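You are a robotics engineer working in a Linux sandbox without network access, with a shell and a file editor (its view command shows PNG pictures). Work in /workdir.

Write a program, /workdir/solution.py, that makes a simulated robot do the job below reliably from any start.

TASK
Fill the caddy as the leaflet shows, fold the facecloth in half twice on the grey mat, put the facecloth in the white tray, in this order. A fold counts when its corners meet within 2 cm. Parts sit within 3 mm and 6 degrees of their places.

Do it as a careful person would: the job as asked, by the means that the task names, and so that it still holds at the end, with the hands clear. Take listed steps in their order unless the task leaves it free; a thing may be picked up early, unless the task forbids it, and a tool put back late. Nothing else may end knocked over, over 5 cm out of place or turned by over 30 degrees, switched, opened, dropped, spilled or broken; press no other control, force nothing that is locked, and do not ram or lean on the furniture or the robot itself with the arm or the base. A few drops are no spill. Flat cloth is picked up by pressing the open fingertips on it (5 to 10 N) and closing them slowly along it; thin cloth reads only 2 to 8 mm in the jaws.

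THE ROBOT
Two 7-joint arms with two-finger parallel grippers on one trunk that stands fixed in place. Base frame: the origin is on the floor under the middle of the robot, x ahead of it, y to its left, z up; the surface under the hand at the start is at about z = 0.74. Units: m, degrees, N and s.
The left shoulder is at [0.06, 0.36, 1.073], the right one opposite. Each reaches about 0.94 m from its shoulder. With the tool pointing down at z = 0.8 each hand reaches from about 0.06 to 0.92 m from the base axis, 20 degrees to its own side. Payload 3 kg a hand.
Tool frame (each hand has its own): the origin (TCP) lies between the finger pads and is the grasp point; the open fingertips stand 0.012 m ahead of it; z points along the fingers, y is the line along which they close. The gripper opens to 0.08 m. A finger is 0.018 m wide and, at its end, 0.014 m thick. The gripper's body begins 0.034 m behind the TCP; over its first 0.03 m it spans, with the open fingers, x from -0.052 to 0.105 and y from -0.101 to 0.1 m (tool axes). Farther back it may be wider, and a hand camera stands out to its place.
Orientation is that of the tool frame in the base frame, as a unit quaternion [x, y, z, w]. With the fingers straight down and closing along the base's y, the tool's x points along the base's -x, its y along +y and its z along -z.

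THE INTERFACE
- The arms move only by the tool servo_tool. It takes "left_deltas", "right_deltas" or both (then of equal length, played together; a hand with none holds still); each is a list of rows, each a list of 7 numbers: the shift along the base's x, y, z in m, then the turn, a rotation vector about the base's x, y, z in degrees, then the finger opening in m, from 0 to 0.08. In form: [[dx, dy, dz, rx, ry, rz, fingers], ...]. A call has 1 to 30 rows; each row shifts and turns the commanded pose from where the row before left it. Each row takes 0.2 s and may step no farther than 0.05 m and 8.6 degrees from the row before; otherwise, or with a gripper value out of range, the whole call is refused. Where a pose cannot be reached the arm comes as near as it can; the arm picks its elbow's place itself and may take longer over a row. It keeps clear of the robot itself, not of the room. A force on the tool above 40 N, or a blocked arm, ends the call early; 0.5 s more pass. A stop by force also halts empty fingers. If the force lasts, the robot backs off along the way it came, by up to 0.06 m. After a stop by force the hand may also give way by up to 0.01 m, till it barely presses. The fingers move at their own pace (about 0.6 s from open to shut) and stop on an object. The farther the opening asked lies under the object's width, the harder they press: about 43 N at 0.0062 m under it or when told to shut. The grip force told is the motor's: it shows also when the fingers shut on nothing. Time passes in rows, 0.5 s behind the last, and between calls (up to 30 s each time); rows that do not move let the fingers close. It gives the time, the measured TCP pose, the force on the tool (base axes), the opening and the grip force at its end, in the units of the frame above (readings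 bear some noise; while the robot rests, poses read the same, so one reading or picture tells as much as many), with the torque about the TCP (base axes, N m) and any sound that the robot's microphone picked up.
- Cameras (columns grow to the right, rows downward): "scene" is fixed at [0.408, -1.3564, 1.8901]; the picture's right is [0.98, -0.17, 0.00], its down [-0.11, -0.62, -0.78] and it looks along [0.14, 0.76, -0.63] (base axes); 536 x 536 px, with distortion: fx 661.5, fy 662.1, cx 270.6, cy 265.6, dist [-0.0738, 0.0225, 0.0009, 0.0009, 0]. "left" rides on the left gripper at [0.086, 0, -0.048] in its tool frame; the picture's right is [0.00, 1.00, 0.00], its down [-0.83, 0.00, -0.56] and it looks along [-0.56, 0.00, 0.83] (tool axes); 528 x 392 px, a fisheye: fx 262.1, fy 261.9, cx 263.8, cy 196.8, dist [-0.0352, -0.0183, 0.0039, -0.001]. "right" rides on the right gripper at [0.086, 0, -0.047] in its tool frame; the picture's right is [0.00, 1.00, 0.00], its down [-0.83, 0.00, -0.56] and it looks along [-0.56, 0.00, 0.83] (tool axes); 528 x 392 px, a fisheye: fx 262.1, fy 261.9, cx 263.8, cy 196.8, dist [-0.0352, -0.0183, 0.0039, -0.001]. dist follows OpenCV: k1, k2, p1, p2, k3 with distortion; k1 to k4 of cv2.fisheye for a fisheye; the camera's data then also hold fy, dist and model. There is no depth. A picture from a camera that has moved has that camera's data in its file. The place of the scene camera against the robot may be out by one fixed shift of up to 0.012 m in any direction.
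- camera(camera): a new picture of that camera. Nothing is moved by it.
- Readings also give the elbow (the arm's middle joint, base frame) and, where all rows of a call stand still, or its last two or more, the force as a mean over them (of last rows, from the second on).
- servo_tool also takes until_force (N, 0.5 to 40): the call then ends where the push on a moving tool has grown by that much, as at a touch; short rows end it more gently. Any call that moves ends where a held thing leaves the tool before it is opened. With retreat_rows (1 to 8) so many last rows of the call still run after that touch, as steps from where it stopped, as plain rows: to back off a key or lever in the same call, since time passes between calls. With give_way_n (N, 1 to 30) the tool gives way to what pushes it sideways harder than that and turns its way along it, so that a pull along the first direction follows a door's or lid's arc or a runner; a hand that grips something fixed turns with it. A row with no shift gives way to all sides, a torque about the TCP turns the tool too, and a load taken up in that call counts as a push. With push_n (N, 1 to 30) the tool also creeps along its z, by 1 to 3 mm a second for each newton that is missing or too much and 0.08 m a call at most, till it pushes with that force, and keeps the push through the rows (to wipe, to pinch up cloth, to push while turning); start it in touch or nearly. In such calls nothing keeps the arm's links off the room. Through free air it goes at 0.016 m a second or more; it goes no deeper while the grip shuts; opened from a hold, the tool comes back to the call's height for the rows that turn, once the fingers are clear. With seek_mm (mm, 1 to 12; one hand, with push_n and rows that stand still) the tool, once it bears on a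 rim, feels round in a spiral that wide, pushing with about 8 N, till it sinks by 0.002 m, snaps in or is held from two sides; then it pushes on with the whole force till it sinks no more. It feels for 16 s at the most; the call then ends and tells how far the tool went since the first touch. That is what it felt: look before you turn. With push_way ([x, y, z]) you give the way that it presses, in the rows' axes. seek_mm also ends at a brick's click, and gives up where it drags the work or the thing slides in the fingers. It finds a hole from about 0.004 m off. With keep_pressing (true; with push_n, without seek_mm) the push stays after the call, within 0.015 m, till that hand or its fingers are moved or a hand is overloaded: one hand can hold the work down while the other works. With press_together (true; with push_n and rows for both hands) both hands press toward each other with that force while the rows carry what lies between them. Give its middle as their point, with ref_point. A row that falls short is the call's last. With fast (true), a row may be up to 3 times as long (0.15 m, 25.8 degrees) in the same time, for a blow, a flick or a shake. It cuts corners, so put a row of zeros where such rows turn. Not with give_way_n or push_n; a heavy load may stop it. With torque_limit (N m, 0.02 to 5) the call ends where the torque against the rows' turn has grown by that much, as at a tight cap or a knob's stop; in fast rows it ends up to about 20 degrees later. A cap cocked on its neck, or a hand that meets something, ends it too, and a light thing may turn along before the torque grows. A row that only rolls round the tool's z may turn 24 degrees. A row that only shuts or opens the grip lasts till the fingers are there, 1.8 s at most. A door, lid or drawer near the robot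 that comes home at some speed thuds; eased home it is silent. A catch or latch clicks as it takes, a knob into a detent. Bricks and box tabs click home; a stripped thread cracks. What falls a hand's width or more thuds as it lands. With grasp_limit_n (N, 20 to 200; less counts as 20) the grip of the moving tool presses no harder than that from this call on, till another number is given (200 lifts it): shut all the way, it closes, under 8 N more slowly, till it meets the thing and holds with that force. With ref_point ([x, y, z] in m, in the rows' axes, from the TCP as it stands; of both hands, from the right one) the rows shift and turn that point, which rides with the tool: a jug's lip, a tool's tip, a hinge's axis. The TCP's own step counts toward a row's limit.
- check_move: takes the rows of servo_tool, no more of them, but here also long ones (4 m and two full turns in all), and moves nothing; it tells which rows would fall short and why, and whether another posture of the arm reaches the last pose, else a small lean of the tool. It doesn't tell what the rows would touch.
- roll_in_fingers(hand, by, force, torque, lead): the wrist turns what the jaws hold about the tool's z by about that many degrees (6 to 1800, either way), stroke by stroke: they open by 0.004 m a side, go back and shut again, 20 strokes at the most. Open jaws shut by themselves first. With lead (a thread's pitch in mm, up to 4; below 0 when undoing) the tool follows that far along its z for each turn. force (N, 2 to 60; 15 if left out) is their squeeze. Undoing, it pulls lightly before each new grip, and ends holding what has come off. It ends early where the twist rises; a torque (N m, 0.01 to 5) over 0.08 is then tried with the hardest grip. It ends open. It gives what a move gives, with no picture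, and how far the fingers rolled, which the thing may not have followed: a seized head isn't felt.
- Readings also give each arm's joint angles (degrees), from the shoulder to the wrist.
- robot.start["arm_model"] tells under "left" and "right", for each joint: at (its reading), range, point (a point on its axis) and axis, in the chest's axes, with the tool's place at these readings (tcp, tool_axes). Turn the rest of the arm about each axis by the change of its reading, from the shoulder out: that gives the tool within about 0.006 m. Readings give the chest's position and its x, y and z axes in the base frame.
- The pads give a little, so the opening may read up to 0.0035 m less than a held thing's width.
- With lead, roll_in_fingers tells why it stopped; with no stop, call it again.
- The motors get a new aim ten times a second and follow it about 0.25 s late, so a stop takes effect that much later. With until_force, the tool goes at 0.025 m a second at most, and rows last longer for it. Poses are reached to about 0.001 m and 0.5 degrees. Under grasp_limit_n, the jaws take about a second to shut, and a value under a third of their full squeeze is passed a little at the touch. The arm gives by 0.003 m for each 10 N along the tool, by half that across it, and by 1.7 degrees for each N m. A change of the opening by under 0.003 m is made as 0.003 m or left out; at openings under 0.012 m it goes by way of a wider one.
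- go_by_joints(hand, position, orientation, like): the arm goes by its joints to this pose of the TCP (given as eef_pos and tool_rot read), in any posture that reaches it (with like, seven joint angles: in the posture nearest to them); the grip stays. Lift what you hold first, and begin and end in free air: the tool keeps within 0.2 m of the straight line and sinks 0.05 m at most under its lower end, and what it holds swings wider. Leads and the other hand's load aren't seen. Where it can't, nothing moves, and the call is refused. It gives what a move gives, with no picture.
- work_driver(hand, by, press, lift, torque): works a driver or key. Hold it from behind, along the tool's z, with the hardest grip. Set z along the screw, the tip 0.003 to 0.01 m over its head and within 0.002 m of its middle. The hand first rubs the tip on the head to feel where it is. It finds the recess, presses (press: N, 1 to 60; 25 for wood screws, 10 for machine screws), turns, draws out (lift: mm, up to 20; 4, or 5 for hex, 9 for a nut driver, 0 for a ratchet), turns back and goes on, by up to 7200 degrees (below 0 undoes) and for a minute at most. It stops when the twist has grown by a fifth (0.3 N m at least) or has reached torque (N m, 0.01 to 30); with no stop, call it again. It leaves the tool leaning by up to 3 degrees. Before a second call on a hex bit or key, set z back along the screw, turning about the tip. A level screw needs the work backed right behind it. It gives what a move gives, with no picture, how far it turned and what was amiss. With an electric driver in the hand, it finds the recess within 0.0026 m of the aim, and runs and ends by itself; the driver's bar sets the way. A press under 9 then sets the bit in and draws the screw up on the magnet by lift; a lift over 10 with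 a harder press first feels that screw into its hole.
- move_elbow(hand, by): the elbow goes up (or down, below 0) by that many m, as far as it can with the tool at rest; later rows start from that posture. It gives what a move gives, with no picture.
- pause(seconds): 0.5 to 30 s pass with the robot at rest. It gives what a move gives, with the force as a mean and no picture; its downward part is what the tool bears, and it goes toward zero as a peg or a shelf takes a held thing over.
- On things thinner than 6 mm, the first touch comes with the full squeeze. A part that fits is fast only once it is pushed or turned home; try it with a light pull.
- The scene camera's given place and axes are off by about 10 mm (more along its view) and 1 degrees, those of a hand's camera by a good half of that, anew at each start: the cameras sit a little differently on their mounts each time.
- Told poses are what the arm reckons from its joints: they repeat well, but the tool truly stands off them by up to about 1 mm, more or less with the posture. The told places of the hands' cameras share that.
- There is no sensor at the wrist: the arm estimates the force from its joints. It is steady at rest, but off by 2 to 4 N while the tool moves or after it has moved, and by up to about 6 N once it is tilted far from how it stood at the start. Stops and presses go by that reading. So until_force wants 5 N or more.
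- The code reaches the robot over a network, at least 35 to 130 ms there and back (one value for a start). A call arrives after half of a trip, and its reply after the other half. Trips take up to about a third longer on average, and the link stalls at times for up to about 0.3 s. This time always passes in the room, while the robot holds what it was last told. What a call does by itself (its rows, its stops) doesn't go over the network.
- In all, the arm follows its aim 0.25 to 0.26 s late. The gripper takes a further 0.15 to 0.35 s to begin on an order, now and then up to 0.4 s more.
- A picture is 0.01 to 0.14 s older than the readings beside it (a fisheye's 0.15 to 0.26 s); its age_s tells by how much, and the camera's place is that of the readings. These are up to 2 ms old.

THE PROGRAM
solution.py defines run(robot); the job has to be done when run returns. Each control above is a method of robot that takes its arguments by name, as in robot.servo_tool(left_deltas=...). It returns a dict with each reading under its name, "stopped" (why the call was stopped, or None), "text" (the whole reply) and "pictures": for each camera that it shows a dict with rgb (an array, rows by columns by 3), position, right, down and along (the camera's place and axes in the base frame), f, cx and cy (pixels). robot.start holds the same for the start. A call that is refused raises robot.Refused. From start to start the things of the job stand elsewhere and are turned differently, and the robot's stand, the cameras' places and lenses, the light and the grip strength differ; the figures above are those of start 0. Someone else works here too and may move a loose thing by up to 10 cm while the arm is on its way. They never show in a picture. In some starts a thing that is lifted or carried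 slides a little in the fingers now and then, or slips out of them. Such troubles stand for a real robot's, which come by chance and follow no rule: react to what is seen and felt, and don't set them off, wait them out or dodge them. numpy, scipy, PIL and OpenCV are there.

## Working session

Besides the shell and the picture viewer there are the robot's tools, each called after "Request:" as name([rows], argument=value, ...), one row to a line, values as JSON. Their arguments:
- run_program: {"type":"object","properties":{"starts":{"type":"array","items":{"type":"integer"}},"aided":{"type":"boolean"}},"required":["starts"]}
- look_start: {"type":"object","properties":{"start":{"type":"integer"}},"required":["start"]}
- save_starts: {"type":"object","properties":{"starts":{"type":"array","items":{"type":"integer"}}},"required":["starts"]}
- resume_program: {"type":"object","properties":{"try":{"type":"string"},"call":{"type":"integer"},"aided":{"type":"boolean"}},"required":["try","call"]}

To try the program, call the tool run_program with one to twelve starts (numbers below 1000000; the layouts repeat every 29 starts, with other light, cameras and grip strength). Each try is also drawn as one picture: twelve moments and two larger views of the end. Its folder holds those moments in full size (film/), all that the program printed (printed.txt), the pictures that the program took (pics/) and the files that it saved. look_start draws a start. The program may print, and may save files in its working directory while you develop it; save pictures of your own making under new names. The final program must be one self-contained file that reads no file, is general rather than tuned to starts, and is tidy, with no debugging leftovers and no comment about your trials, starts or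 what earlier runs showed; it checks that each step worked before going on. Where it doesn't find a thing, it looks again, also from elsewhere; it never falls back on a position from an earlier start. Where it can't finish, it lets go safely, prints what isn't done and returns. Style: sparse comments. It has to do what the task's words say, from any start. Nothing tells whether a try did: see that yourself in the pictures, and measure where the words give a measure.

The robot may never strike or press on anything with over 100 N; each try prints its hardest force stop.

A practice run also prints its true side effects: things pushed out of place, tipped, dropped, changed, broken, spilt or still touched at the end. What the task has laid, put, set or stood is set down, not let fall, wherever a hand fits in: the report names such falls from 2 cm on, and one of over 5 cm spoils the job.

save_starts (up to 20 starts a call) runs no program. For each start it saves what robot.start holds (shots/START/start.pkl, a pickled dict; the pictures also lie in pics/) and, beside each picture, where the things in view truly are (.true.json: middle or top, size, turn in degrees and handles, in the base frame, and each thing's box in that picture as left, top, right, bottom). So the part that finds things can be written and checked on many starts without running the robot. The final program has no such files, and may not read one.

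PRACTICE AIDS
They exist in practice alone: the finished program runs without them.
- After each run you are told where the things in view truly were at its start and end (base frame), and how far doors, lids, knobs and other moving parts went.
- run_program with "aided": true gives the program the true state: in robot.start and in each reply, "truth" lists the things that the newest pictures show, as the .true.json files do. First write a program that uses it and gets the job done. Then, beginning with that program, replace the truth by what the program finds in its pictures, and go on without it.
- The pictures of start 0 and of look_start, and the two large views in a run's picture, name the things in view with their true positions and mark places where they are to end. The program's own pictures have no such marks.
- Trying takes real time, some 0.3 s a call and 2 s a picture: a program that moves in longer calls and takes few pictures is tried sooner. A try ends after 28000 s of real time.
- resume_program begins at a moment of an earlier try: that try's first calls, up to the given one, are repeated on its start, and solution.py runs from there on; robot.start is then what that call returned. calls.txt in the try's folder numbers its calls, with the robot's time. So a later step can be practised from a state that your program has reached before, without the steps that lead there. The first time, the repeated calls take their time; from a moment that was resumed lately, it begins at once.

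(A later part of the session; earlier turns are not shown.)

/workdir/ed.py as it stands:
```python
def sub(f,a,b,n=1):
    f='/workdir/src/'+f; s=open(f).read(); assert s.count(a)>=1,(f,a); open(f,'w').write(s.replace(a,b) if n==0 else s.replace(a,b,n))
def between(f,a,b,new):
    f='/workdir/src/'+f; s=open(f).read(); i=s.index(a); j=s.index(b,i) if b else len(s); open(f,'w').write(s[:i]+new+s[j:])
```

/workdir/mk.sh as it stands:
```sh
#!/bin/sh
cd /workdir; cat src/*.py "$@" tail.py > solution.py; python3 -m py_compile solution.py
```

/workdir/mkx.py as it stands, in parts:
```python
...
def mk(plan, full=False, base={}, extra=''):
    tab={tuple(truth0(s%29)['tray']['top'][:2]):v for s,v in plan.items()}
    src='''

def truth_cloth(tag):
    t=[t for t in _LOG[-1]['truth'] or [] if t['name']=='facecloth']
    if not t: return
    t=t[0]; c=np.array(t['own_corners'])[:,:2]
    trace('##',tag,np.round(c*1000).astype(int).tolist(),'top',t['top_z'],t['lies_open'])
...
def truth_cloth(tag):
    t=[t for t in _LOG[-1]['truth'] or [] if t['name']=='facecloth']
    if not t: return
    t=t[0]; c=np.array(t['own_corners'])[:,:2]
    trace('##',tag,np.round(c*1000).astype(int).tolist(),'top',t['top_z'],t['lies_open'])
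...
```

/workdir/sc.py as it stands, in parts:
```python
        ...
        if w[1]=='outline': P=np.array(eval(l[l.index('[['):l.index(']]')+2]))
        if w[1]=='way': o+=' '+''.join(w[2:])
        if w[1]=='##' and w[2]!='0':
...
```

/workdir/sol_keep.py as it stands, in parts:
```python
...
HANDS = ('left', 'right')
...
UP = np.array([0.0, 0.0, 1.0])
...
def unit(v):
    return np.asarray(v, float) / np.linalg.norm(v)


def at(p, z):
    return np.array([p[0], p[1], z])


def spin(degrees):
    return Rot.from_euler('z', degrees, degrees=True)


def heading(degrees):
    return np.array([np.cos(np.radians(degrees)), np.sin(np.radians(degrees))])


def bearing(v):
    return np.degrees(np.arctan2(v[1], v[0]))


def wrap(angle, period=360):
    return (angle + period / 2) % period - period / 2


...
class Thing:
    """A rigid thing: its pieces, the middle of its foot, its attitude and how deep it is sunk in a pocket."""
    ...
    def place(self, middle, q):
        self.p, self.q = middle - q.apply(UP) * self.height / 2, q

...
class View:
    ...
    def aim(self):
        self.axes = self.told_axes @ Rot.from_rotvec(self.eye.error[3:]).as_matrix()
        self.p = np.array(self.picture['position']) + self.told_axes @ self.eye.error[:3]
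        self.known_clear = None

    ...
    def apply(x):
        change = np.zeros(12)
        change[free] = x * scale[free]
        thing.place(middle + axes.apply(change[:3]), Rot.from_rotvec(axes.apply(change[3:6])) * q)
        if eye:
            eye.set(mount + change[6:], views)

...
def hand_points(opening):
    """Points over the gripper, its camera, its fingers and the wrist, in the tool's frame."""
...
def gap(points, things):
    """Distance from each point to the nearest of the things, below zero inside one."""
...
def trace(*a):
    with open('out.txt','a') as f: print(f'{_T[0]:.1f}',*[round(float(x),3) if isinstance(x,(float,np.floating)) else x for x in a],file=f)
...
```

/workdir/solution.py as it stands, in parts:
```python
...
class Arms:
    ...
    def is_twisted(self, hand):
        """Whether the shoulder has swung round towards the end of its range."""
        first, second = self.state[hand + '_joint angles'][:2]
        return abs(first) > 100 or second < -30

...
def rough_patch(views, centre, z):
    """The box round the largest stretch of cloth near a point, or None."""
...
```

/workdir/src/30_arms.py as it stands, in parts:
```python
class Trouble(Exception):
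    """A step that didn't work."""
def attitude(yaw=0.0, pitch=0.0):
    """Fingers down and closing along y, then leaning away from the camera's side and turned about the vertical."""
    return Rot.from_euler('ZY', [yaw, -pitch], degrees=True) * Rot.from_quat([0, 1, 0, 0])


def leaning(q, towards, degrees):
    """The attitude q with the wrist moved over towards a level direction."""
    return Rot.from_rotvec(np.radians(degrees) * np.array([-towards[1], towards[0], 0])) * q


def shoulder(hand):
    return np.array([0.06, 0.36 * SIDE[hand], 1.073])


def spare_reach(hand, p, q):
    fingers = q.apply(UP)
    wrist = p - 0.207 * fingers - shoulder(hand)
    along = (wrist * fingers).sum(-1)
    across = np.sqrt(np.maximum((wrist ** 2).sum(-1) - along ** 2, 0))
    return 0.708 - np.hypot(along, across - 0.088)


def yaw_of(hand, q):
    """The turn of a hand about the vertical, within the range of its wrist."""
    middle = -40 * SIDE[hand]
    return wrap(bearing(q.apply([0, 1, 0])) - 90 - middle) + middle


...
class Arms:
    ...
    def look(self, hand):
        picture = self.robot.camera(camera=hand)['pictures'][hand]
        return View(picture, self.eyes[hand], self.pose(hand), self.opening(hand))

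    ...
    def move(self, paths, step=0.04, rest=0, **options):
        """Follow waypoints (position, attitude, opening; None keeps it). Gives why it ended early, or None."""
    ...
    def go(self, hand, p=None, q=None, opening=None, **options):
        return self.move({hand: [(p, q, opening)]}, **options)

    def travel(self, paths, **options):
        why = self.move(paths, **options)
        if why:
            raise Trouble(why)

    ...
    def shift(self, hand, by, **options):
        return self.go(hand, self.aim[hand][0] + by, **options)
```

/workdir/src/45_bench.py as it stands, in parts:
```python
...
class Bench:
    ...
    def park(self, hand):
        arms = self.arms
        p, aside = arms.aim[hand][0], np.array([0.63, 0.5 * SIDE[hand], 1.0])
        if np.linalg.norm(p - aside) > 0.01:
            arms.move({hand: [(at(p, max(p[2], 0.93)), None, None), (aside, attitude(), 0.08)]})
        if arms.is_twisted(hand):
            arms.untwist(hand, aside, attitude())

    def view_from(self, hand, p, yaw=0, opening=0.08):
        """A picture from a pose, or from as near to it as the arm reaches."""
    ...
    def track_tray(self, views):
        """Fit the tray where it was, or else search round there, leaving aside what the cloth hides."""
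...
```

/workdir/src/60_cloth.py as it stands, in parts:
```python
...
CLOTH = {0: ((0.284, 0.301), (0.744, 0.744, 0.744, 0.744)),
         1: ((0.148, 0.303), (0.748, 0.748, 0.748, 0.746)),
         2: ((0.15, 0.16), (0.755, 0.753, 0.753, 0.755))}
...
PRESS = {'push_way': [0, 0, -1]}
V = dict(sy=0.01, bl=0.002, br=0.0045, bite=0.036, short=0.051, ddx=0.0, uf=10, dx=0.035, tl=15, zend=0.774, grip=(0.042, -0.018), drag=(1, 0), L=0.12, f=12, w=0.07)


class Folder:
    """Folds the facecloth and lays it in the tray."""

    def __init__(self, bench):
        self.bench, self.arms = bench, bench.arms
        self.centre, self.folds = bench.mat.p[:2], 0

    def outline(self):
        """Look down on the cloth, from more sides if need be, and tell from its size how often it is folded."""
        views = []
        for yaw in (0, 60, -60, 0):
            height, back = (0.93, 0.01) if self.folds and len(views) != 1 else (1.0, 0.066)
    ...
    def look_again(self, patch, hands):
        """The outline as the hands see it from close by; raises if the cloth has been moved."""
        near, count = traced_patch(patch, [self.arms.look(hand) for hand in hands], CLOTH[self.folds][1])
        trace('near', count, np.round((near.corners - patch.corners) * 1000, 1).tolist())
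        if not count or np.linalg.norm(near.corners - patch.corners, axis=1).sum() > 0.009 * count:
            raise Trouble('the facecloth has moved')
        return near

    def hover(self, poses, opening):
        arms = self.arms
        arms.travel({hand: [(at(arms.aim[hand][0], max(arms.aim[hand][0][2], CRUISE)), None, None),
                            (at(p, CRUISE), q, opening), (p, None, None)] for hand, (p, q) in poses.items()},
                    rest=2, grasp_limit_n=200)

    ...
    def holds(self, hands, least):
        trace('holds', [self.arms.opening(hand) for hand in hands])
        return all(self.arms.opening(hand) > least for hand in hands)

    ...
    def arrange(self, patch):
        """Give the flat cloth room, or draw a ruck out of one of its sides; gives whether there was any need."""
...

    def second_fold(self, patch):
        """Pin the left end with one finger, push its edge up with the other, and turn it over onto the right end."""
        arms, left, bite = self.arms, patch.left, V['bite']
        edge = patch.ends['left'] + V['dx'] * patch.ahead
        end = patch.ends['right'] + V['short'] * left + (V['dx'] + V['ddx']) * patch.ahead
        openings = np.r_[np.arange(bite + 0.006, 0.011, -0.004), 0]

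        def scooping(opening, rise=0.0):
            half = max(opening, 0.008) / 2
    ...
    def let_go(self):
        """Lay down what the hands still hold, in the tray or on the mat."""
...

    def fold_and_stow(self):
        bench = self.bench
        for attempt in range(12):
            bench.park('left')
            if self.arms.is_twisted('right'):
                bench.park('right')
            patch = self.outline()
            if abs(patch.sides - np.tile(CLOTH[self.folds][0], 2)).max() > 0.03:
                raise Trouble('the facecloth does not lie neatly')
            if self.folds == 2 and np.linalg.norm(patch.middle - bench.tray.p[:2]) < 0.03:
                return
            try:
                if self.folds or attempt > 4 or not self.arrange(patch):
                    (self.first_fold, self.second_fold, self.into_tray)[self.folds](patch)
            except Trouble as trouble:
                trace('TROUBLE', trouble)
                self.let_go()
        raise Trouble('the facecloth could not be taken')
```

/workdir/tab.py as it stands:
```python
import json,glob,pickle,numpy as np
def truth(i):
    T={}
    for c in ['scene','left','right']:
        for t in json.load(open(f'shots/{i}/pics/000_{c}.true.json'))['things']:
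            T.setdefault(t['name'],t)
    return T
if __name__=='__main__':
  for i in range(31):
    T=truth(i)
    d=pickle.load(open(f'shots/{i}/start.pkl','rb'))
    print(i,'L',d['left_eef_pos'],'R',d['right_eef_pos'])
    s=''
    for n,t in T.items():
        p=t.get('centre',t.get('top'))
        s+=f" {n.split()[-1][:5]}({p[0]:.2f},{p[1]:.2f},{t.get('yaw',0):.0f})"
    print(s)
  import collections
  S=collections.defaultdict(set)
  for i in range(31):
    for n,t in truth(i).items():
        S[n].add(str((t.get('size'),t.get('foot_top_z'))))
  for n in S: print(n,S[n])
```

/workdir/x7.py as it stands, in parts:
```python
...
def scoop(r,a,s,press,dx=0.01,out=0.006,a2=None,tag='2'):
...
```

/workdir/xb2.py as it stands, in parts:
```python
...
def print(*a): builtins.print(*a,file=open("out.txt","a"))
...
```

```bash
cd /workdir; cat src/50_caddy.py
```

```text
ORDER = ('bottle', 'jar', 'tub', 'block', 'lid', 'brush', 'dropper', 'bowl')
# Where round the aim a part is tried, should it meet the rim of its pocket.
PROBES = [np.zeros(2), *0.001 * heading([60, 180, 300]).T, *0.0015 * heading([0, 90, 180, 270]).T]


class Grasp:
    """A thing in the fingers of a hand."""

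    def __init__(self, bench, hand, thing, grip, planned):
        self.bench, self.arms, self.hand, self.thing, self.width = bench, bench.arms, hand, thing, grip[1]
        self.arms.go(hand, opening=0, rest=4, grasp_limit_n=20 if thing.name == 'block' else 40)
        self.arms.go(hand, rest=3)
        self.opening = self.arms.opening(hand)
        p, q = self.arms.pose(hand)
        closing = q.apply([0, 1, 0])
        thing.p = thing.p + closing * ((p - planned) @ closing)
        self.note()

    def note(self):
        p, q = self.arms.pose(self.hand)
        self.offset, self.turn = q.inv().apply(self.thing.p - p), q.inv() * self.thing.q

    def holds(self):
        opening = self.arms.opening(self.hand)
        return max(self.width - 0.012, self.opening - 0.004, 0.006) < opening < self.width + 0.005

    def move(self, waypoints, **options):
        """Move the hand; raises if the thing is lost. Gives why the move ended early, or None."""
        why = self.arms.move({self.hand: waypoints}, **options)
        p, q = self.arms.pose(self.hand)
        self.thing.p, self.thing.q = p + q.apply(self.offset), q * self.turn
        if not self.holds():
            raise Trouble(f'the {self.thing.name} slipped out')
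        return why

    def measure(self, view):
        """See how far to one side of the pads the thing sits."""
        guess, axes = self.thing.copy(), spin(yaw_of(self.hand, view.tool[1]))
        fit(guess, [view], (0.001, 0, 0, 0, 0, 0), (3, 2), self.bench.others(guess.name), axes=axes)
        trace('measure', guess.name, guess.support, (guess.p - self.thing.p) * 1000)
        if guess.support > 0.6:
            self.thing.take_pose(guess)
            self.note()

    def clear_height(self, p, q):
        """The lowest height at which the hand and its load pass over everything on the way to a pose."""
        (p0, q0), others = self.arms.aim[self.hand], self.bench.others(self.thing.name)
        load = np.vstack([hand_points(self.width), self.turn.apply(self.thing.corners[::3]) + self.offset])
        count, way = turning(self.hand, q0, q, 16)
        swept = np.vstack([turn.apply(load) + at(p0 + (p - p0) * k / count, 0) for k, turn in enumerate(way)])
        height = max(p0[2] + 0.015, p[2], TABLE + 0.025 - swept[:, 2].min())
        while gap(swept + height * UP, others).min() < 0.02 and height < 0.96:
            height += 0.01
        return height

    def carry(self, foot, q):
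        """Bring the thing's foot to a point, with the hand at an attitude."""
        p, now = foot - q.apply(self.offset), self.arms.aim[self.hand][0]
        height = self.clear_height(p, q)
        trace('carry', self.thing.name, (height - p[2] + foot[2]) * 1000)
        why = self.move([(at(now, height), None, None), (at(p, height), q, None)], step=0.025)
        why = why or self.move([(p, None, None)], step=0.015, rest=2)
        if why:
            raise Trouble(why)

    def line_up(self, foot, yaw):
        thing, (aim, q), p = self.thing, self.arms.aim[self.hand], self.arms.pose(self.hand)[0]
        turn = spin(wrap(yaw - thing.yaw, thing.period) if thing.period else 0)
        self.move([(foot + turn.apply(p - thing.p) + 0.7 * (aim - p), turn * q, None)], step=0.005, rest=1)

    def lower(self, by):
        """Go down till the thing bears on something; gives whether it does."""
        down = self.arms.aim[self.hand][0] - by * UP
        return bool(self.move([(down, None, None)], step=0.002, rest=1, until_force=7))

    def let_go(self):
        self.arms.go(self.hand, opening=self.width + 0.009, rest=4)
        self.arms.shift(self.hand, 0.055 * UP, step=0.012, rest=1)

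    def set_down(self, goal, q):
        self.carry(goal.p + 0.02 * UP, q)
        self.lower(0.035)
        self.let_go()
        self.thing.p, self.thing.q = at(self.thing.p, goal.p[2]), spin(self.thing.yaw)


class Filler:
    """Puts the parts into the caddy."""

    def __init__(self, bench):
        self.bench, self.arms, self.grasp = bench, bench.arms, None

    def approach(self, hand, pose, grip, height):
        now = self.arms.aim[hand][0]
        self.arms.travel({hand: [(at(now, max(now[2], CRUISE)), None, None),
                                 (at(pose.p, CRUISE), pose.q, grip[1] + 0.024)]})
        self.arms.travel({hand: [(at(pose.p, height), None, None)]}, step=0.02, rest=2)

    def close(self, hand, thing, grip, p):
        self.grasp = Grasp(self.bench, hand, thing, grip, p)
        if not self.grasp.holds():
            raise Trouble(f'the {thing.name} was missed')

    def take(self, hand, thing, goal):
        """Grip a standing thing; gives the hand's attitude for standing it at the goal."""
        arms, bench = self.arms, self.bench
        grip, pose, put, _ = plan_transfer(hand, thing, [goal], bench.others(thing.name), bench.back_edge())
        trace('plan', thing.name, grip, pose.room, put.room)
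        planned, hover = thing.copy(), thing.p[2] + thing.height + 0.028
        self.approach(hand, pose, grip, hover)
        view = arms.look(hand)
        if not bench.is_there(thing, view) or np.linalg.norm(thing.p - planned.p) > 0.012:
            raise Trouble(f'the {thing.name} has moved')
        if bench.neighbours_moved(view, thing):
            return self.take(hand, thing, goal)
        turn = spin(wrap(thing.yaw - planned.yaw, thing.period) if thing.period else 0)
        p = thing.p + turn.apply(pose.p - planned.p)
        arms.travel({hand: [(at(p, hover), turn * pose.q, None)]})
        arms.travel({hand: [(p, None, None)]}, step=0.005, rest=1, until_force=9)
        self.close(hand, thing, grip, p)
        return put.q

    def free_spots(self, hand, thing, tilt=0):
        """The thing as it would rest, at a tilt, at the roomiest places on the table."""
        bench = self.bench
        places = grid((bench.mat.p[0] - 0.13, -0.55), (0.8, 0.62), 0.04)
        places[:, 2] += PLY * bench.over_cloth(places)
        room = gap(places + 0.01 * UP, bench.others(thing.name)).clip(None, 0.14)
        on_hem = ~bench.over_cloth(places) & (abs(places - bench.mat.p)[:, :2] < 0.22).all(1)
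        merit = room - 0.1 * np.linalg.norm(places - thing.p, axis=1) - on_hem - (places[:, 1] * SIDE[hand] < -0.05)
        merit -= 0.06 * bench.over_cloth(places)
        lean = Rot.from_euler('x', tilt, degrees=True)
        rise = -lean.apply(thing.corners)[:, 2].min() if tilt else 0
        return [Thing(thing.name, p + rise * UP, spin(yaw) * lean) for p in places[np.argsort(-merit)[:9:3]]
                for yaw in (range(0, 360, 60) if tilt else (0, 45) if thing.period else (0,))]

    def stand_up(self, hand, thing):
        """Pick up a thing that leans, lies or rests on another; stand it on the table or, failing that, lay it there."""
        bench = self.bench
        for tilt in (0, 55 if thing.name == 'lid' else 90):
            grip, pose, put, goal = plan_transfer(hand, thing, self.free_spots(hand, thing, tilt),
                                                  bench.others(thing.name), bench.back_edge())
            trace('stand_up', thing.name, thing.middle * 1000, thing.tilt, tilt, grip, pose.room, put.room, pose.merit, put.merit, goal.p * 1000, pose.q.apply(UP), put.q.apply(UP))
            if min(pose.room, put.room) > -0.003 and min(pose.merit, put.merit) > -0.2:
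                break
        else:
            raise Trouble(f'there is no room to take the {thing.name}')
        self.approach(hand, pose, grip, pose.p[2] + 0.04)
        self.arms.go(hand, pose.p, step=0.004, rest=1, until_force=7)
        self.close(hand, thing, grip, pose.p)
        self.grasp.set_down(goal, put.q)
        bench.found.discard(thing.name)

    def seat(self, thing, q):
        """Bring the held thing into its place in the caddy and let go."""
        bench, grasp = self.bench, self.grasp
        aimed = seat_of(thing.name, bench.caddy)
        depth = aimed.sunk
        grasp.carry(aimed.p + (depth + 0.018) * UP, q)
        view = self.arms.look('left')
        grasp.measure(view)
        if not bench.track_caddy([view]) or np.linalg.norm(seat_of(thing.name, bench.caddy).p - aimed.p) > 0.008:
            raise Trouble('the caddy has moved')
        goal = seat_of(thing.name, bench.caddy)
        for attempt, offset in enumerate(PROBES):
            grasp.line_up(goal.p + (*offset, depth + (0.004 if attempt else 0.012)), goal.yaw)
            grasp.lower(thing.p[2] - goal.p[2] + 0.003)
            trace('down', thing.name, attempt, (thing.p - goal.p) * 1000, wrap(thing.yaw - goal.yaw, 90))
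            if 0.002 < thing.p[2] - goal.p[2] < depth + 0.002 and grasp.width > 0.02 and attempt % 4 == 0:
                grasp.move([(None, None, None)], rest=1, push_n=8, seek_mm=4, push_way=[0, 0, -1])
                trace('seek', thing.name, (thing.p - goal.p) * 1000)
            rise = thing.p[2] - goal.p[2]
            if rise < 0.002:
                if thing.name == 'jar':
                    self.draw_near()
                grasp.let_go()
                return
            if rise > depth + 0.003 or (attempt and rise < depth - 0.003):
                break
            grasp.move([(self.arms.aim['left'][0] + (depth + 0.004 - rise) * UP, None, None)], step=0.004)
        raise Trouble(f'the {thing.name} does not go into its place')

    def draw_near(self):
        """Slide the caddy closer by the seated jar, if the brush's pocket is out of an upright hand's reach."""
        bench = self.bench
        short = -spare_reach('left', seat_of('brush', bench.caddy).p + 0.026 * UP, attitude())
        if short > 0.005:
            room = gap(np.vstack([thing.points() for thing in bench.others('caddy', 'jar', *bench.seated)]),
                       [bench.caddy]).min()
            by = np.array([-min(short + 0.012, room - 0.004, 0.04), 0, 0]).clip(None, 0)
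            trace('pull', short, room, by * 1000)
            self.grasp.move([(self.arms.aim['left'][0] + by, None, None)], step=0.004, rest=1)
            bench.caddy.p = bench.caddy.p + by

    def recover(self, hand, thing):
        """After trouble: stand a held thing on the table, get clear, and take nothing about it for granted."""
        grasp, bench = self.grasp, self.bench
        if grasp and grasp.holds():
            try:
                grasp.move([(self.arms.aim[hand][0] + 0.03 * UP, None, None)], step=0.01, rest=1)
                if hand == 'left':
                    bench.track_caddy([self.arms.look(hand)])
                upright = Rot.from_rotvec(np.cross(thing.q.apply(UP), UP)) * self.arms.aim[hand][1]
                grasp.set_down(self.free_spots(hand, thing)[0], upright)
            except Trouble:
                self.arms.go(hand, at(self.arms.aim[hand][0], TABLE + 0.02), step=0.004, until_force=7)
        if self.arms.asked[hand] == 0:
            self.arms.go(hand, opening=grasp.width + 0.009, rest=4)
        bench.found.discard(thing.name)

    def work(self, hand, thing, done, step):
        """Repeat a step on a thing until it is done, finding the thing and standing it up as needed."""
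        for _ in range(24):
            known = thing.name in self.bench.found
            if known and done(thing):
                return
            self.grasp = None
            if self.arms.is_twisted(hand):
                self.bench.park(hand)
            try:
                if not known:
                    self.bench.find(hand, thing)
                elif thing.tilt > 1 or thing.p[2] > TABLE + PLY + 0.001:
                    self.stand_up(hand, thing)
                else:
                    step(thing)
            except Trouble as trouble:
                trace('TROUBLE', trouble)
                self.recover(hand, thing)
        raise Trouble(f'the {thing.name} could not be put in its place')

    def put_in(self, thing):
        bench = self.bench
        self.seat(thing, self.take('left', thing, seat_of(thing.name, bench.caddy)))
        views = [self.arms.look('left')]
        thing.take_pose(seat_of(thing.name, bench.caddy))
        if not (bench.track_caddy(views) and bench.is_seated(thing, views)):
            raise Trouble(f'the {thing.name} is not seen in its place')

    def pass_on(self, thing):
        """Set a thing down on the cloth, where both hands reach."""
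        x, y, _ = self.bench.mat.p
        goal = Thing(thing.name, (x - 0.05, np.clip(0, y - 0.06, y + 0.07), TABLE + PLY))
        q = self.take('right', thing, goal)
        self.grasp.set_down(goal, q)

    def fill(self):
        bench = self.bench
        for name in ORDER:
            thing = bench.things[name]
            if name == 'lid':
                bench.park('left')
                self.work('right', thing, lambda lid: spare_reach('left', lid.p + 0.03 * UP, attitude()) > 0,
                          self.pass_on)
                bench.park('right')
            self.work('left', thing, lambda part: part.sunk > 0, self.put_in)
            bench.seated.append(name)
```

```bash
cd /workdir; cp -r src src_old2; python3 - <<'E'
from ed import *
f='60_cloth.py'
between(f,"V = dict(","\n\n\nclass Folder","TOW = 0.815\nV = dict(sy=0.01, bl=0.005, br=0.006, bite=0.036, short=0.051, ddx=0.004, uf=10, dx=0.035, tl=15, zend=0.774, lean=-12, te=0.04)")
sub(f,"        self.centre, self.folds = bench.mat.p[:2], 0\n","        self.centre, self.folds, self.course = bench.mat.p[:2], 0, 90\n")
between(f,"    def second_fold","    def let_go",'''    def scoop(self, hand, patch, place, q, openings):
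        """Set one finger on the cloth and the other beyond its edge, and close so that the first stays in place."""
        arms, start = self.arms, place(openings[0])
        self.hover({hand: (start + 0.08 * UP, q)}, openings[0])
        self.look_again(patch, [hand])
        arms.travel({hand: [(start + 0.03 * UP, None, None)]})
        arms.go(hand, start, step=0.006, rest=2)
        arms.move({hand: [(place(now), None, then) for now, then in zip([*openings, 0], [*openings[1:], 0, 0])]}, rest=3)
        arms.go(hand, opening=0, rest=1)

    def second_fold(self, patch):
        """Take the left end by its edge and turn it over onto the right end."""
        arms, left, bite = self.arms, patch.left, V['bite']
        edge = patch.ends['left'] + V['dx'] * patch.ahead
        end = patch.ends['right'] + V['short'] * left + (V['dx'] + V['ddx']) * patch.ahead
        openings = np.arange(bite + 0.006, 0.011, -0.004)

        def scooping(opening):
            half = max(opening, 0.008) / 2
            return at(edge + left * (half + 0.0025 - bite), 0.75 + 0.122 * half)

        def turning_over(angle, pitch):
            start = scooping(0)[:2]
            z = 0.758 + (V['zend'] - 0.758) * angle / np.pi + 0.1 * np.sin(angle)
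            lean = 7 - (7 + V['tl']) * np.clip((angle - 0.17) / 2.27, 0, 1)
            q = leaning(attitude(patch.yaw, pitch), left, lean)
            return at(start + (end - start) * (1 - np.cos(angle)) / 2, z), q, None

        def spare(hand, pitch):
            first, last = turning_over(0, pitch), turning_over(np.pi, pitch)
            return min(spare_reach(hand, scooping(openings[0]), first[1]), spare_reach(hand, *last[:2]), 0.006)

        hand, pitch = max(((hand, pitch) for pitch in range(0, 16, 3) for hand in HANDS[::-1]), key=lambda way: spare(*way))
        trace('scoop', hand, pitch, spare(hand, pitch))
        arc = [turning_over(angle, pitch) for angle in np.radians([5, *range(15, 151, 15), 162, 172, 180])]
        if hand == 'left':
            self.bench.park('right')
        self.scoop(hand, patch, scooping, arc[0][1], openings)
        arms.move({hand: arc[:2]}, step=0.02, rest=1)
        if not self.holds([hand], 0.004):
            arms.move({hand: [arc[0], (None, None, 0.045)]}, step=0.01, rest=3)
            raise Trouble('the end of the facecloth was missed')
        arms.travel({hand: arc[2:]}, step=0.02, rest=2)
        arms.go(hand, opening=0.035, rest=3)
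        arms.shift(hand, at(-0.03 * left, 0.04), step=0.012)
        self.centre, self.folds, self.course = patch.middle - 0.075 * left, 2, patch.yaw + 90

    def way_to_tray(self):
        """Poses that lead the trailing cloth round to a wall of the tray, and those that lead it in."""
        tray = self.bench.tray

        def way(final):
            course, along, poses = self.course, heading(final), []
            lacking = -spare_reach('right', *towing(at(tray.p[:2] + V['te'] * along, 0.77), final, 0)[:2])
            centre = tray.p[:2] + unit((shoulder('right') - tray.p)[:2]) * np.clip(lacking + 0.005, 0, 0.012)
            cloth = self.arms.aim['right'][0][:2] - 0.042 * heading(course)
            for _ in range(150):
                poses.append(towing(at(cloth + 0.042 * heading(course), TOW), course))
                before = (centre - cloth) @ along
                turn = wrap(bearing(centre - along * min(before - 0.05, 0.13) - cloth) + 60) - 60 - course
                if before < 0.04 or (before < 0.16 and abs(turn) < 30):
                    break
                course += np.clip(turn, -6, 6)
                cloth = cloth + heading(course) * (0.008 if abs(turn) < 6 else 0.004)
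            inside = [towing(at(centre + (V['te'] - short) * along, z), final)
                      for short, z in ((0.1, TOW), (0.045, TOW), (0.01, 0.78), (0, 0.77))]
            return poses, inside, abs(final - course) + 0.3 * len(poses) + 2000 * max(0, lacking)

        finals = [final for final in wrap(tray.yaw, 90) + np.arange(-180, 1, 90) if -140 < final < 10]
        return min(map(way, finals), key=lambda found: found[2])[:2]

    def into_tray(self, patch):
        """Take all layers at the second fold and draw the cloth over the rim: hung up, its layers would slide apart."""
        arms, bench = self.arms, self.bench
        bench.track_tray([bench.view_from('right', at(bench.tray.p + (-0.06, 0.03, 0), 0.95))])
        self.course += wrap(patch.yaw - self.course, 90)
        ahead = heading(self.course)
        edge = max((patch.corners + np.roll(patch.corners, 1, axis=0)) / 2, key=lambda middle: middle @ ahead)

        def scooping(opening):
            half = max(opening, 0.016) / 2
            return at(edge + ahead * (half - 0.042), 0.765 - 0.242 * half)

        self.scoop('right', patch, scooping, leaning(attitude(self.course + 90), ahead, 14), np.arange(0.055, 0.02, -0.004))
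        if not self.holds(['right'], 0.009):
            arms.go('right', scooping(0.055), opening=0.055, rest=3)
            raise Trouble('not all layers of the facecloth were caught')
        for _ in range(3):
            (outside, inside), aimed = self.way_to_tray(), bench.tray.p
            trace('way', len(outside), [(round(yaw_of('right', q)), round(np.degrees(np.arccos(min(1, -q.apply(UP)[2]))))) for _, q, _ in outside[-1:] + inside[::3]])
            try:
                arms.travel({'right': outside}, step=0.012, rest=1)
            finally:
                self.centre = arms.aim['right'][0][:2]
                self.course = yaw_of('right', arms.aim['right'][1]) - 90
            bench.track_tray([arms.look('right')])
            trace('tray', (bench.tray.p - aimed) * 1000, bench.tray.support)
            if np.linalg.norm(bench.tray.p - aimed) < 0.01:
                break
        self.centre = bench.tray.p[:2]
        arms.travel({'right': inside}, step=0.008)
        arms.go('right', opening=0.04, rest=4)
        arms.shift('right', at(0.005 * heading(self.course), 0.05), step=0.01)

''')
sub(f,"class Folder:",'''def towing(p, course, most=35):
    """The right hand's pose as it leads the cloth, leaning towards its shoulder as far as the reach demands."""
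    q, inward = leaning(attitude(course + 90), heading(course), V['lean']), unit((shoulder('right') - p)[:2])
    extra = next((lean for lean in range(most) if spare_reach('right', p, leaning(q, inward, lean)) > 0.004), most)
    return p, leaning(q, inward, extra), None


class Folder:''')
E
cat > t40.py <<'E'
import types,sys,numpy as np,cv2
src=''.join(open(f'src/{f}').read() for f in sorted(__import__('os').listdir('src')))
G={'trace':lambda *a:None}; exec(src,G); globals().update(G)
from tab import truth
img=np.full((5*220,6*220,3),255,np.uint8)
for s in range(29):
    t=truth(s); tr=t['tray']; m=[v for k,v in t.items() if 'mat' in k][0]; mp=np.array(m['top'][:2])
    F=Folder.__new__(Folder); F.course=90
    F.bench=types.SimpleNamespace(tray=Thing('tray',at(tr['top'],0.74),spin(tr['yaw'])))
    F.arms=types.SimpleNamespace(aim={'right':(at(mp+(-0.045,-0.015),0.76),None)})
    o,i=F.way_to_tray()
    tl=lambda q:round(np.degrees(np.arccos(-q.apply(UP)[2])))
    low=min((q.apply(hand_points(0.012))+p)[:,2].min() for p,q,_ in o)
    g=min(gap(q.apply(hand_points(0.04))+p,[]).min() if 0 else 1 for p,q,_ in i)
    hp=i[-1][1].apply(hand_points(0.04))+i[-1][0]; loc=spin(-tr['yaw']).apply(hp-at(tr['top'],0)); near=(abs(abs(loc[:,:2]).max(1)-0.098)<0.012)
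    print(s,len(o),round(yaw_of('right',o[-1][1])-90),round(yaw_of('right',i[-1][1])-90),'tilt',max(tl(q) for _,q,_ in o),[tl(q) for _,q,_ in i],'low %.3f'%low,'rim %.3f'%hp[near,2].min(),'reach %.3f'%min(spare_reach('right',p,q) for p,q,_ in o+i),end=' | ' if s%2==0 else '\n')
    ox,oy=(s%6)*220,(s//6)*220
    P=lambda p:(int(ox+40-(p[1]-mp[1])*330),int(oy+140-(p[0]-mp[0])*330))
    c=[np.array(tr['top'][:2])+heading(tr['yaw']+45+90*k)*0.14 for k in range(4)]
    cv2.polylines(img,[np.array([P(p) for p in c])],True,(0,0,0)); cv2.polylines(img,[np.array([P(p) for p,_,_ in o])],False,(255,0,0)); cv2.polylines(img,[np.array([P(p) for p,_,_ in o[-1:]+i])],False,(0,0,255))
    cv2.putText(img,str(s),(ox+5,oy+20),0,0.5,(0,0,0))
cv2.imwrite('v/m.png',cv2.resize(img,None,fx=0.7,fy=0.7,interpolation=cv2.INTER_AREA))
E
python3 t40.py
```

```text
0 45 -87 -90 tilt 12 [12, 12, 12, 12] low 0.799 rim 0.808 reach 0.082 | 1 44 -97 -90 tilt 12 [12, 12, 12, 12] low 0.799 rim 0.808 reach 0.082
2 46 -92 -88 tilt 12 [12, 12, 12, 12] low 0.799 rim 0.808 reach 0.063 | 3 44 -68 -79 tilt 12 [12, 12, 12, 12] low 0.799 rim 0.808 reach 0.023
4 45 -70 -63 tilt 12 [12, 14, 20, 23] low 0.799 rim 0.785 reach 0.006 | 5 50 -84 -68 tilt 12 [12, 12, 12, 12] low 0.799 rim 0.808 reach 0.041
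6 40 -77 -92 tilt 12 [12, 12, 12, 12] low 0.799 rim 0.808 reach 0.079 | 7 45 -59 -106 tilt 12 [12, 12, 12, 12] low 0.799 rim 0.808 reach 0.005
8 45 -75 -107 tilt 15 [11, 12, 12, 12] low 0.797 rim 0.808 reach 0.004 | 9 43 -93 -74 tilt 12 [12, 12, 12, 12] low 0.799 rim 0.808 reach 0.082
10 46 -79 -97 tilt 12 [12, 12, 12, 12] low 0.799 rim 0.808 reach 0.078 | 11 49 -86 -34 tilt 12 [12, 12, 12, 12] low 0.799 rim 0.808 reach 0.034
12 49 -79 -84 tilt 12 [12, 12, 12, 12] low 0.799 rim 0.808 reach 0.063 | 13 40 -89 -100 tilt 12 [12, 12, 12, 12] low 0.799 rim 0.808 reach 0.082
14 46 -63 -96 tilt 12 [12, 12, 12, 12] low 0.799 rim 0.808 reach 0.005 | 15 48 -71 -103 tilt 12 [12, 12, 12, 12] low 0.799 rim 0.808 reach 0.034
16 44 -79 -72 tilt 12 [12, 12, 12, 12] low 0.799 rim 0.808 reach 0.060 | 17 41 -69 -95 tilt 14 [12, 12, 12, 12] low 0.798 rim 0.806 reach 0.004
18 41 -86 -97 tilt 12 [12, 12, 12, 12] low 0.799 rim 0.808 reach 0.111 | 19 42 -66 -102 tilt 12 [12, 12, 12, 12] low 0.799 rim 0.808 reach 0.040
20 47 -87 -93 tilt 13 [12, 12, 12, 12] low 0.798 rim 0.808 reach 0.004 | 21 39 -85 -89 tilt 12 [12, 12, 12, 12] low 0.799 rim 0.808 reach 0.063
22 47 -78 -37 tilt 12 [12, 12, 12, 12] low 0.799 rim 0.808 reach 0.015 | 23 43 -58 -118 tilt 12 [10, 12, 12, 12] low 0.799 rim 0.808 reach 0.004
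24 40 -98 -90 tilt 12 [12, 12, 12, 12] low 0.799 rim 0.808 reach 0.099 | 25 45 -93 -77 tilt 12 [12, 12, 12, 12] low 0.799 rim 0.808 reach 0.099
26 48 -74 -71 tilt 12 [12, 12, 12, 12] low 0.799 rim 0.808 reach 0.031 | 27 39 -60 -89 tilt 12 [12, 12, 12, 12] low 0.799 rim 0.808 reach 0.010
28 48 -82 -65 tilt 12 [12, 12, 12, 12] low 0.799 rim 0.808 reach 0.058 | 
```

View /workdir/v/m.png

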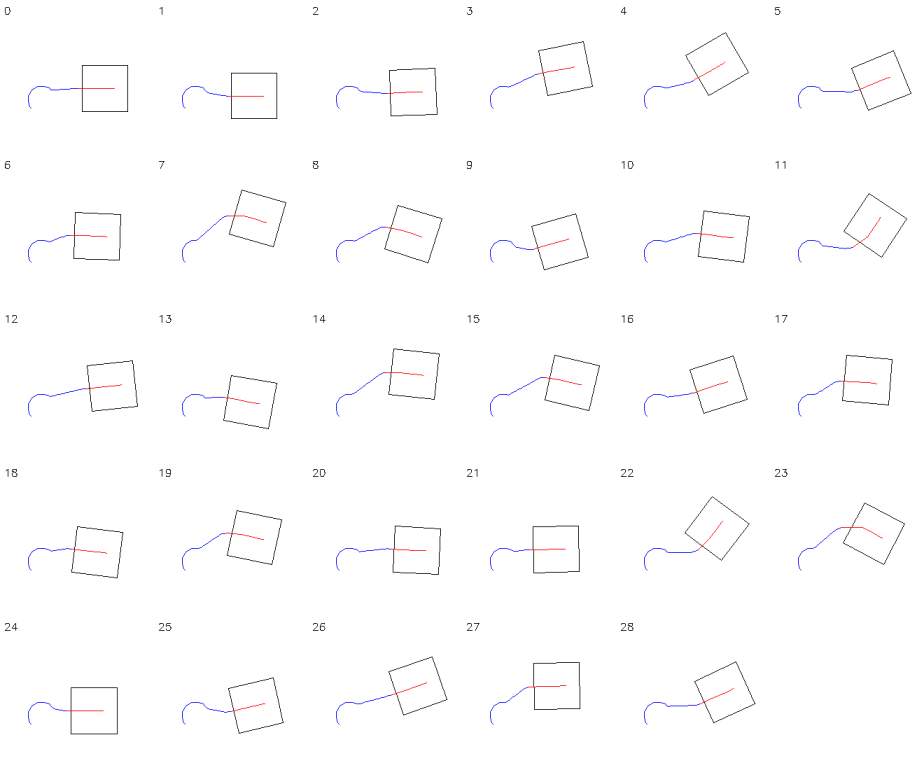

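```bash
cd /workdir; python3 - <<'E'
from ed import *
f='60_cloth.py'
sub(f,"min(before - 0.05, 0.13)","min(before - 0.05, 0.16)")
sub(f,"(before < 0.16 and abs(turn) < 30)","(before < 0.15 and abs(turn) < 30)")
between(f,"    def fold_and_stow",None,'''    def is_in_tray(self):
        tray = self.bench.tray
        if np.linalg.norm(self.centre - tray.p[:2]) > 0.05:
            return False
        views = [self.bench.view_from('right', at(tray.p[:2] - 0.02 * heading(yaw), 0.93), yaw) for yaw in (0, 50)]
        self.bench.track_tray(views)
        patch = rough_patch(views, tray.p, 0.755)
        trace('outline', 2, np.round(patch.corners * 1000, 1).tolist(), patch.size * 1000, patch.yaw, 'IN', (patch.middle - tray.p[:2]) * 1000, tray.yaw)
        truth_cloth(2)
        return bool(patch) and np.linalg.norm(patch.middle - tray.p[:2]) < 0.03

    def fold_and_stow(self):
        bench = self.bench
        for attempt in range(12):
            bench.park('left')
            if self.arms.is_twisted('right'):
                bench.park('right')
            if self.is_in_tray():
                return
            patch = self.outline()
            if abs(patch.sides - np.tile(CLOTH[self.folds][0], 2)).max() > 0.03:
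                raise Trouble('the facecloth does not lie neatly')
            try:
                if self.folds or attempt > 4 or not self.arrange(patch):
                    (self.first_fold, self.second_fold, self.into_tray)[self.folds](patch)
            except Trouble as trouble:
                trace('TROUBLE', trouble)
                self.let_go()
        raise Trouble('the facecloth could not be taken')
''')
E
sed -i "s/if w\[1\]=='way': o+=' '+''.join(w\[2:\])/if w[1]=='way': o+=' w'+w[-1].strip('()]')\n        if w[1]=='near' and w[2]=='0': o+=' near0'\n        if 'IN' in w: o+=' IN'+l[l.index('IN')+2:l.rindex(']')+1].replace('  ',' ')/" sc.py
python3 -c "
from mkx import *
mk({})"; grep -n "V\.update\|Filler.fill=" solution.py
```

```text
1523:    V.update({})
1526:    V.update(v); trace('VAR',str(v).replace(' ','').replace("'",''))
1527:    if not False: Filler.fill=lambda s: None
```

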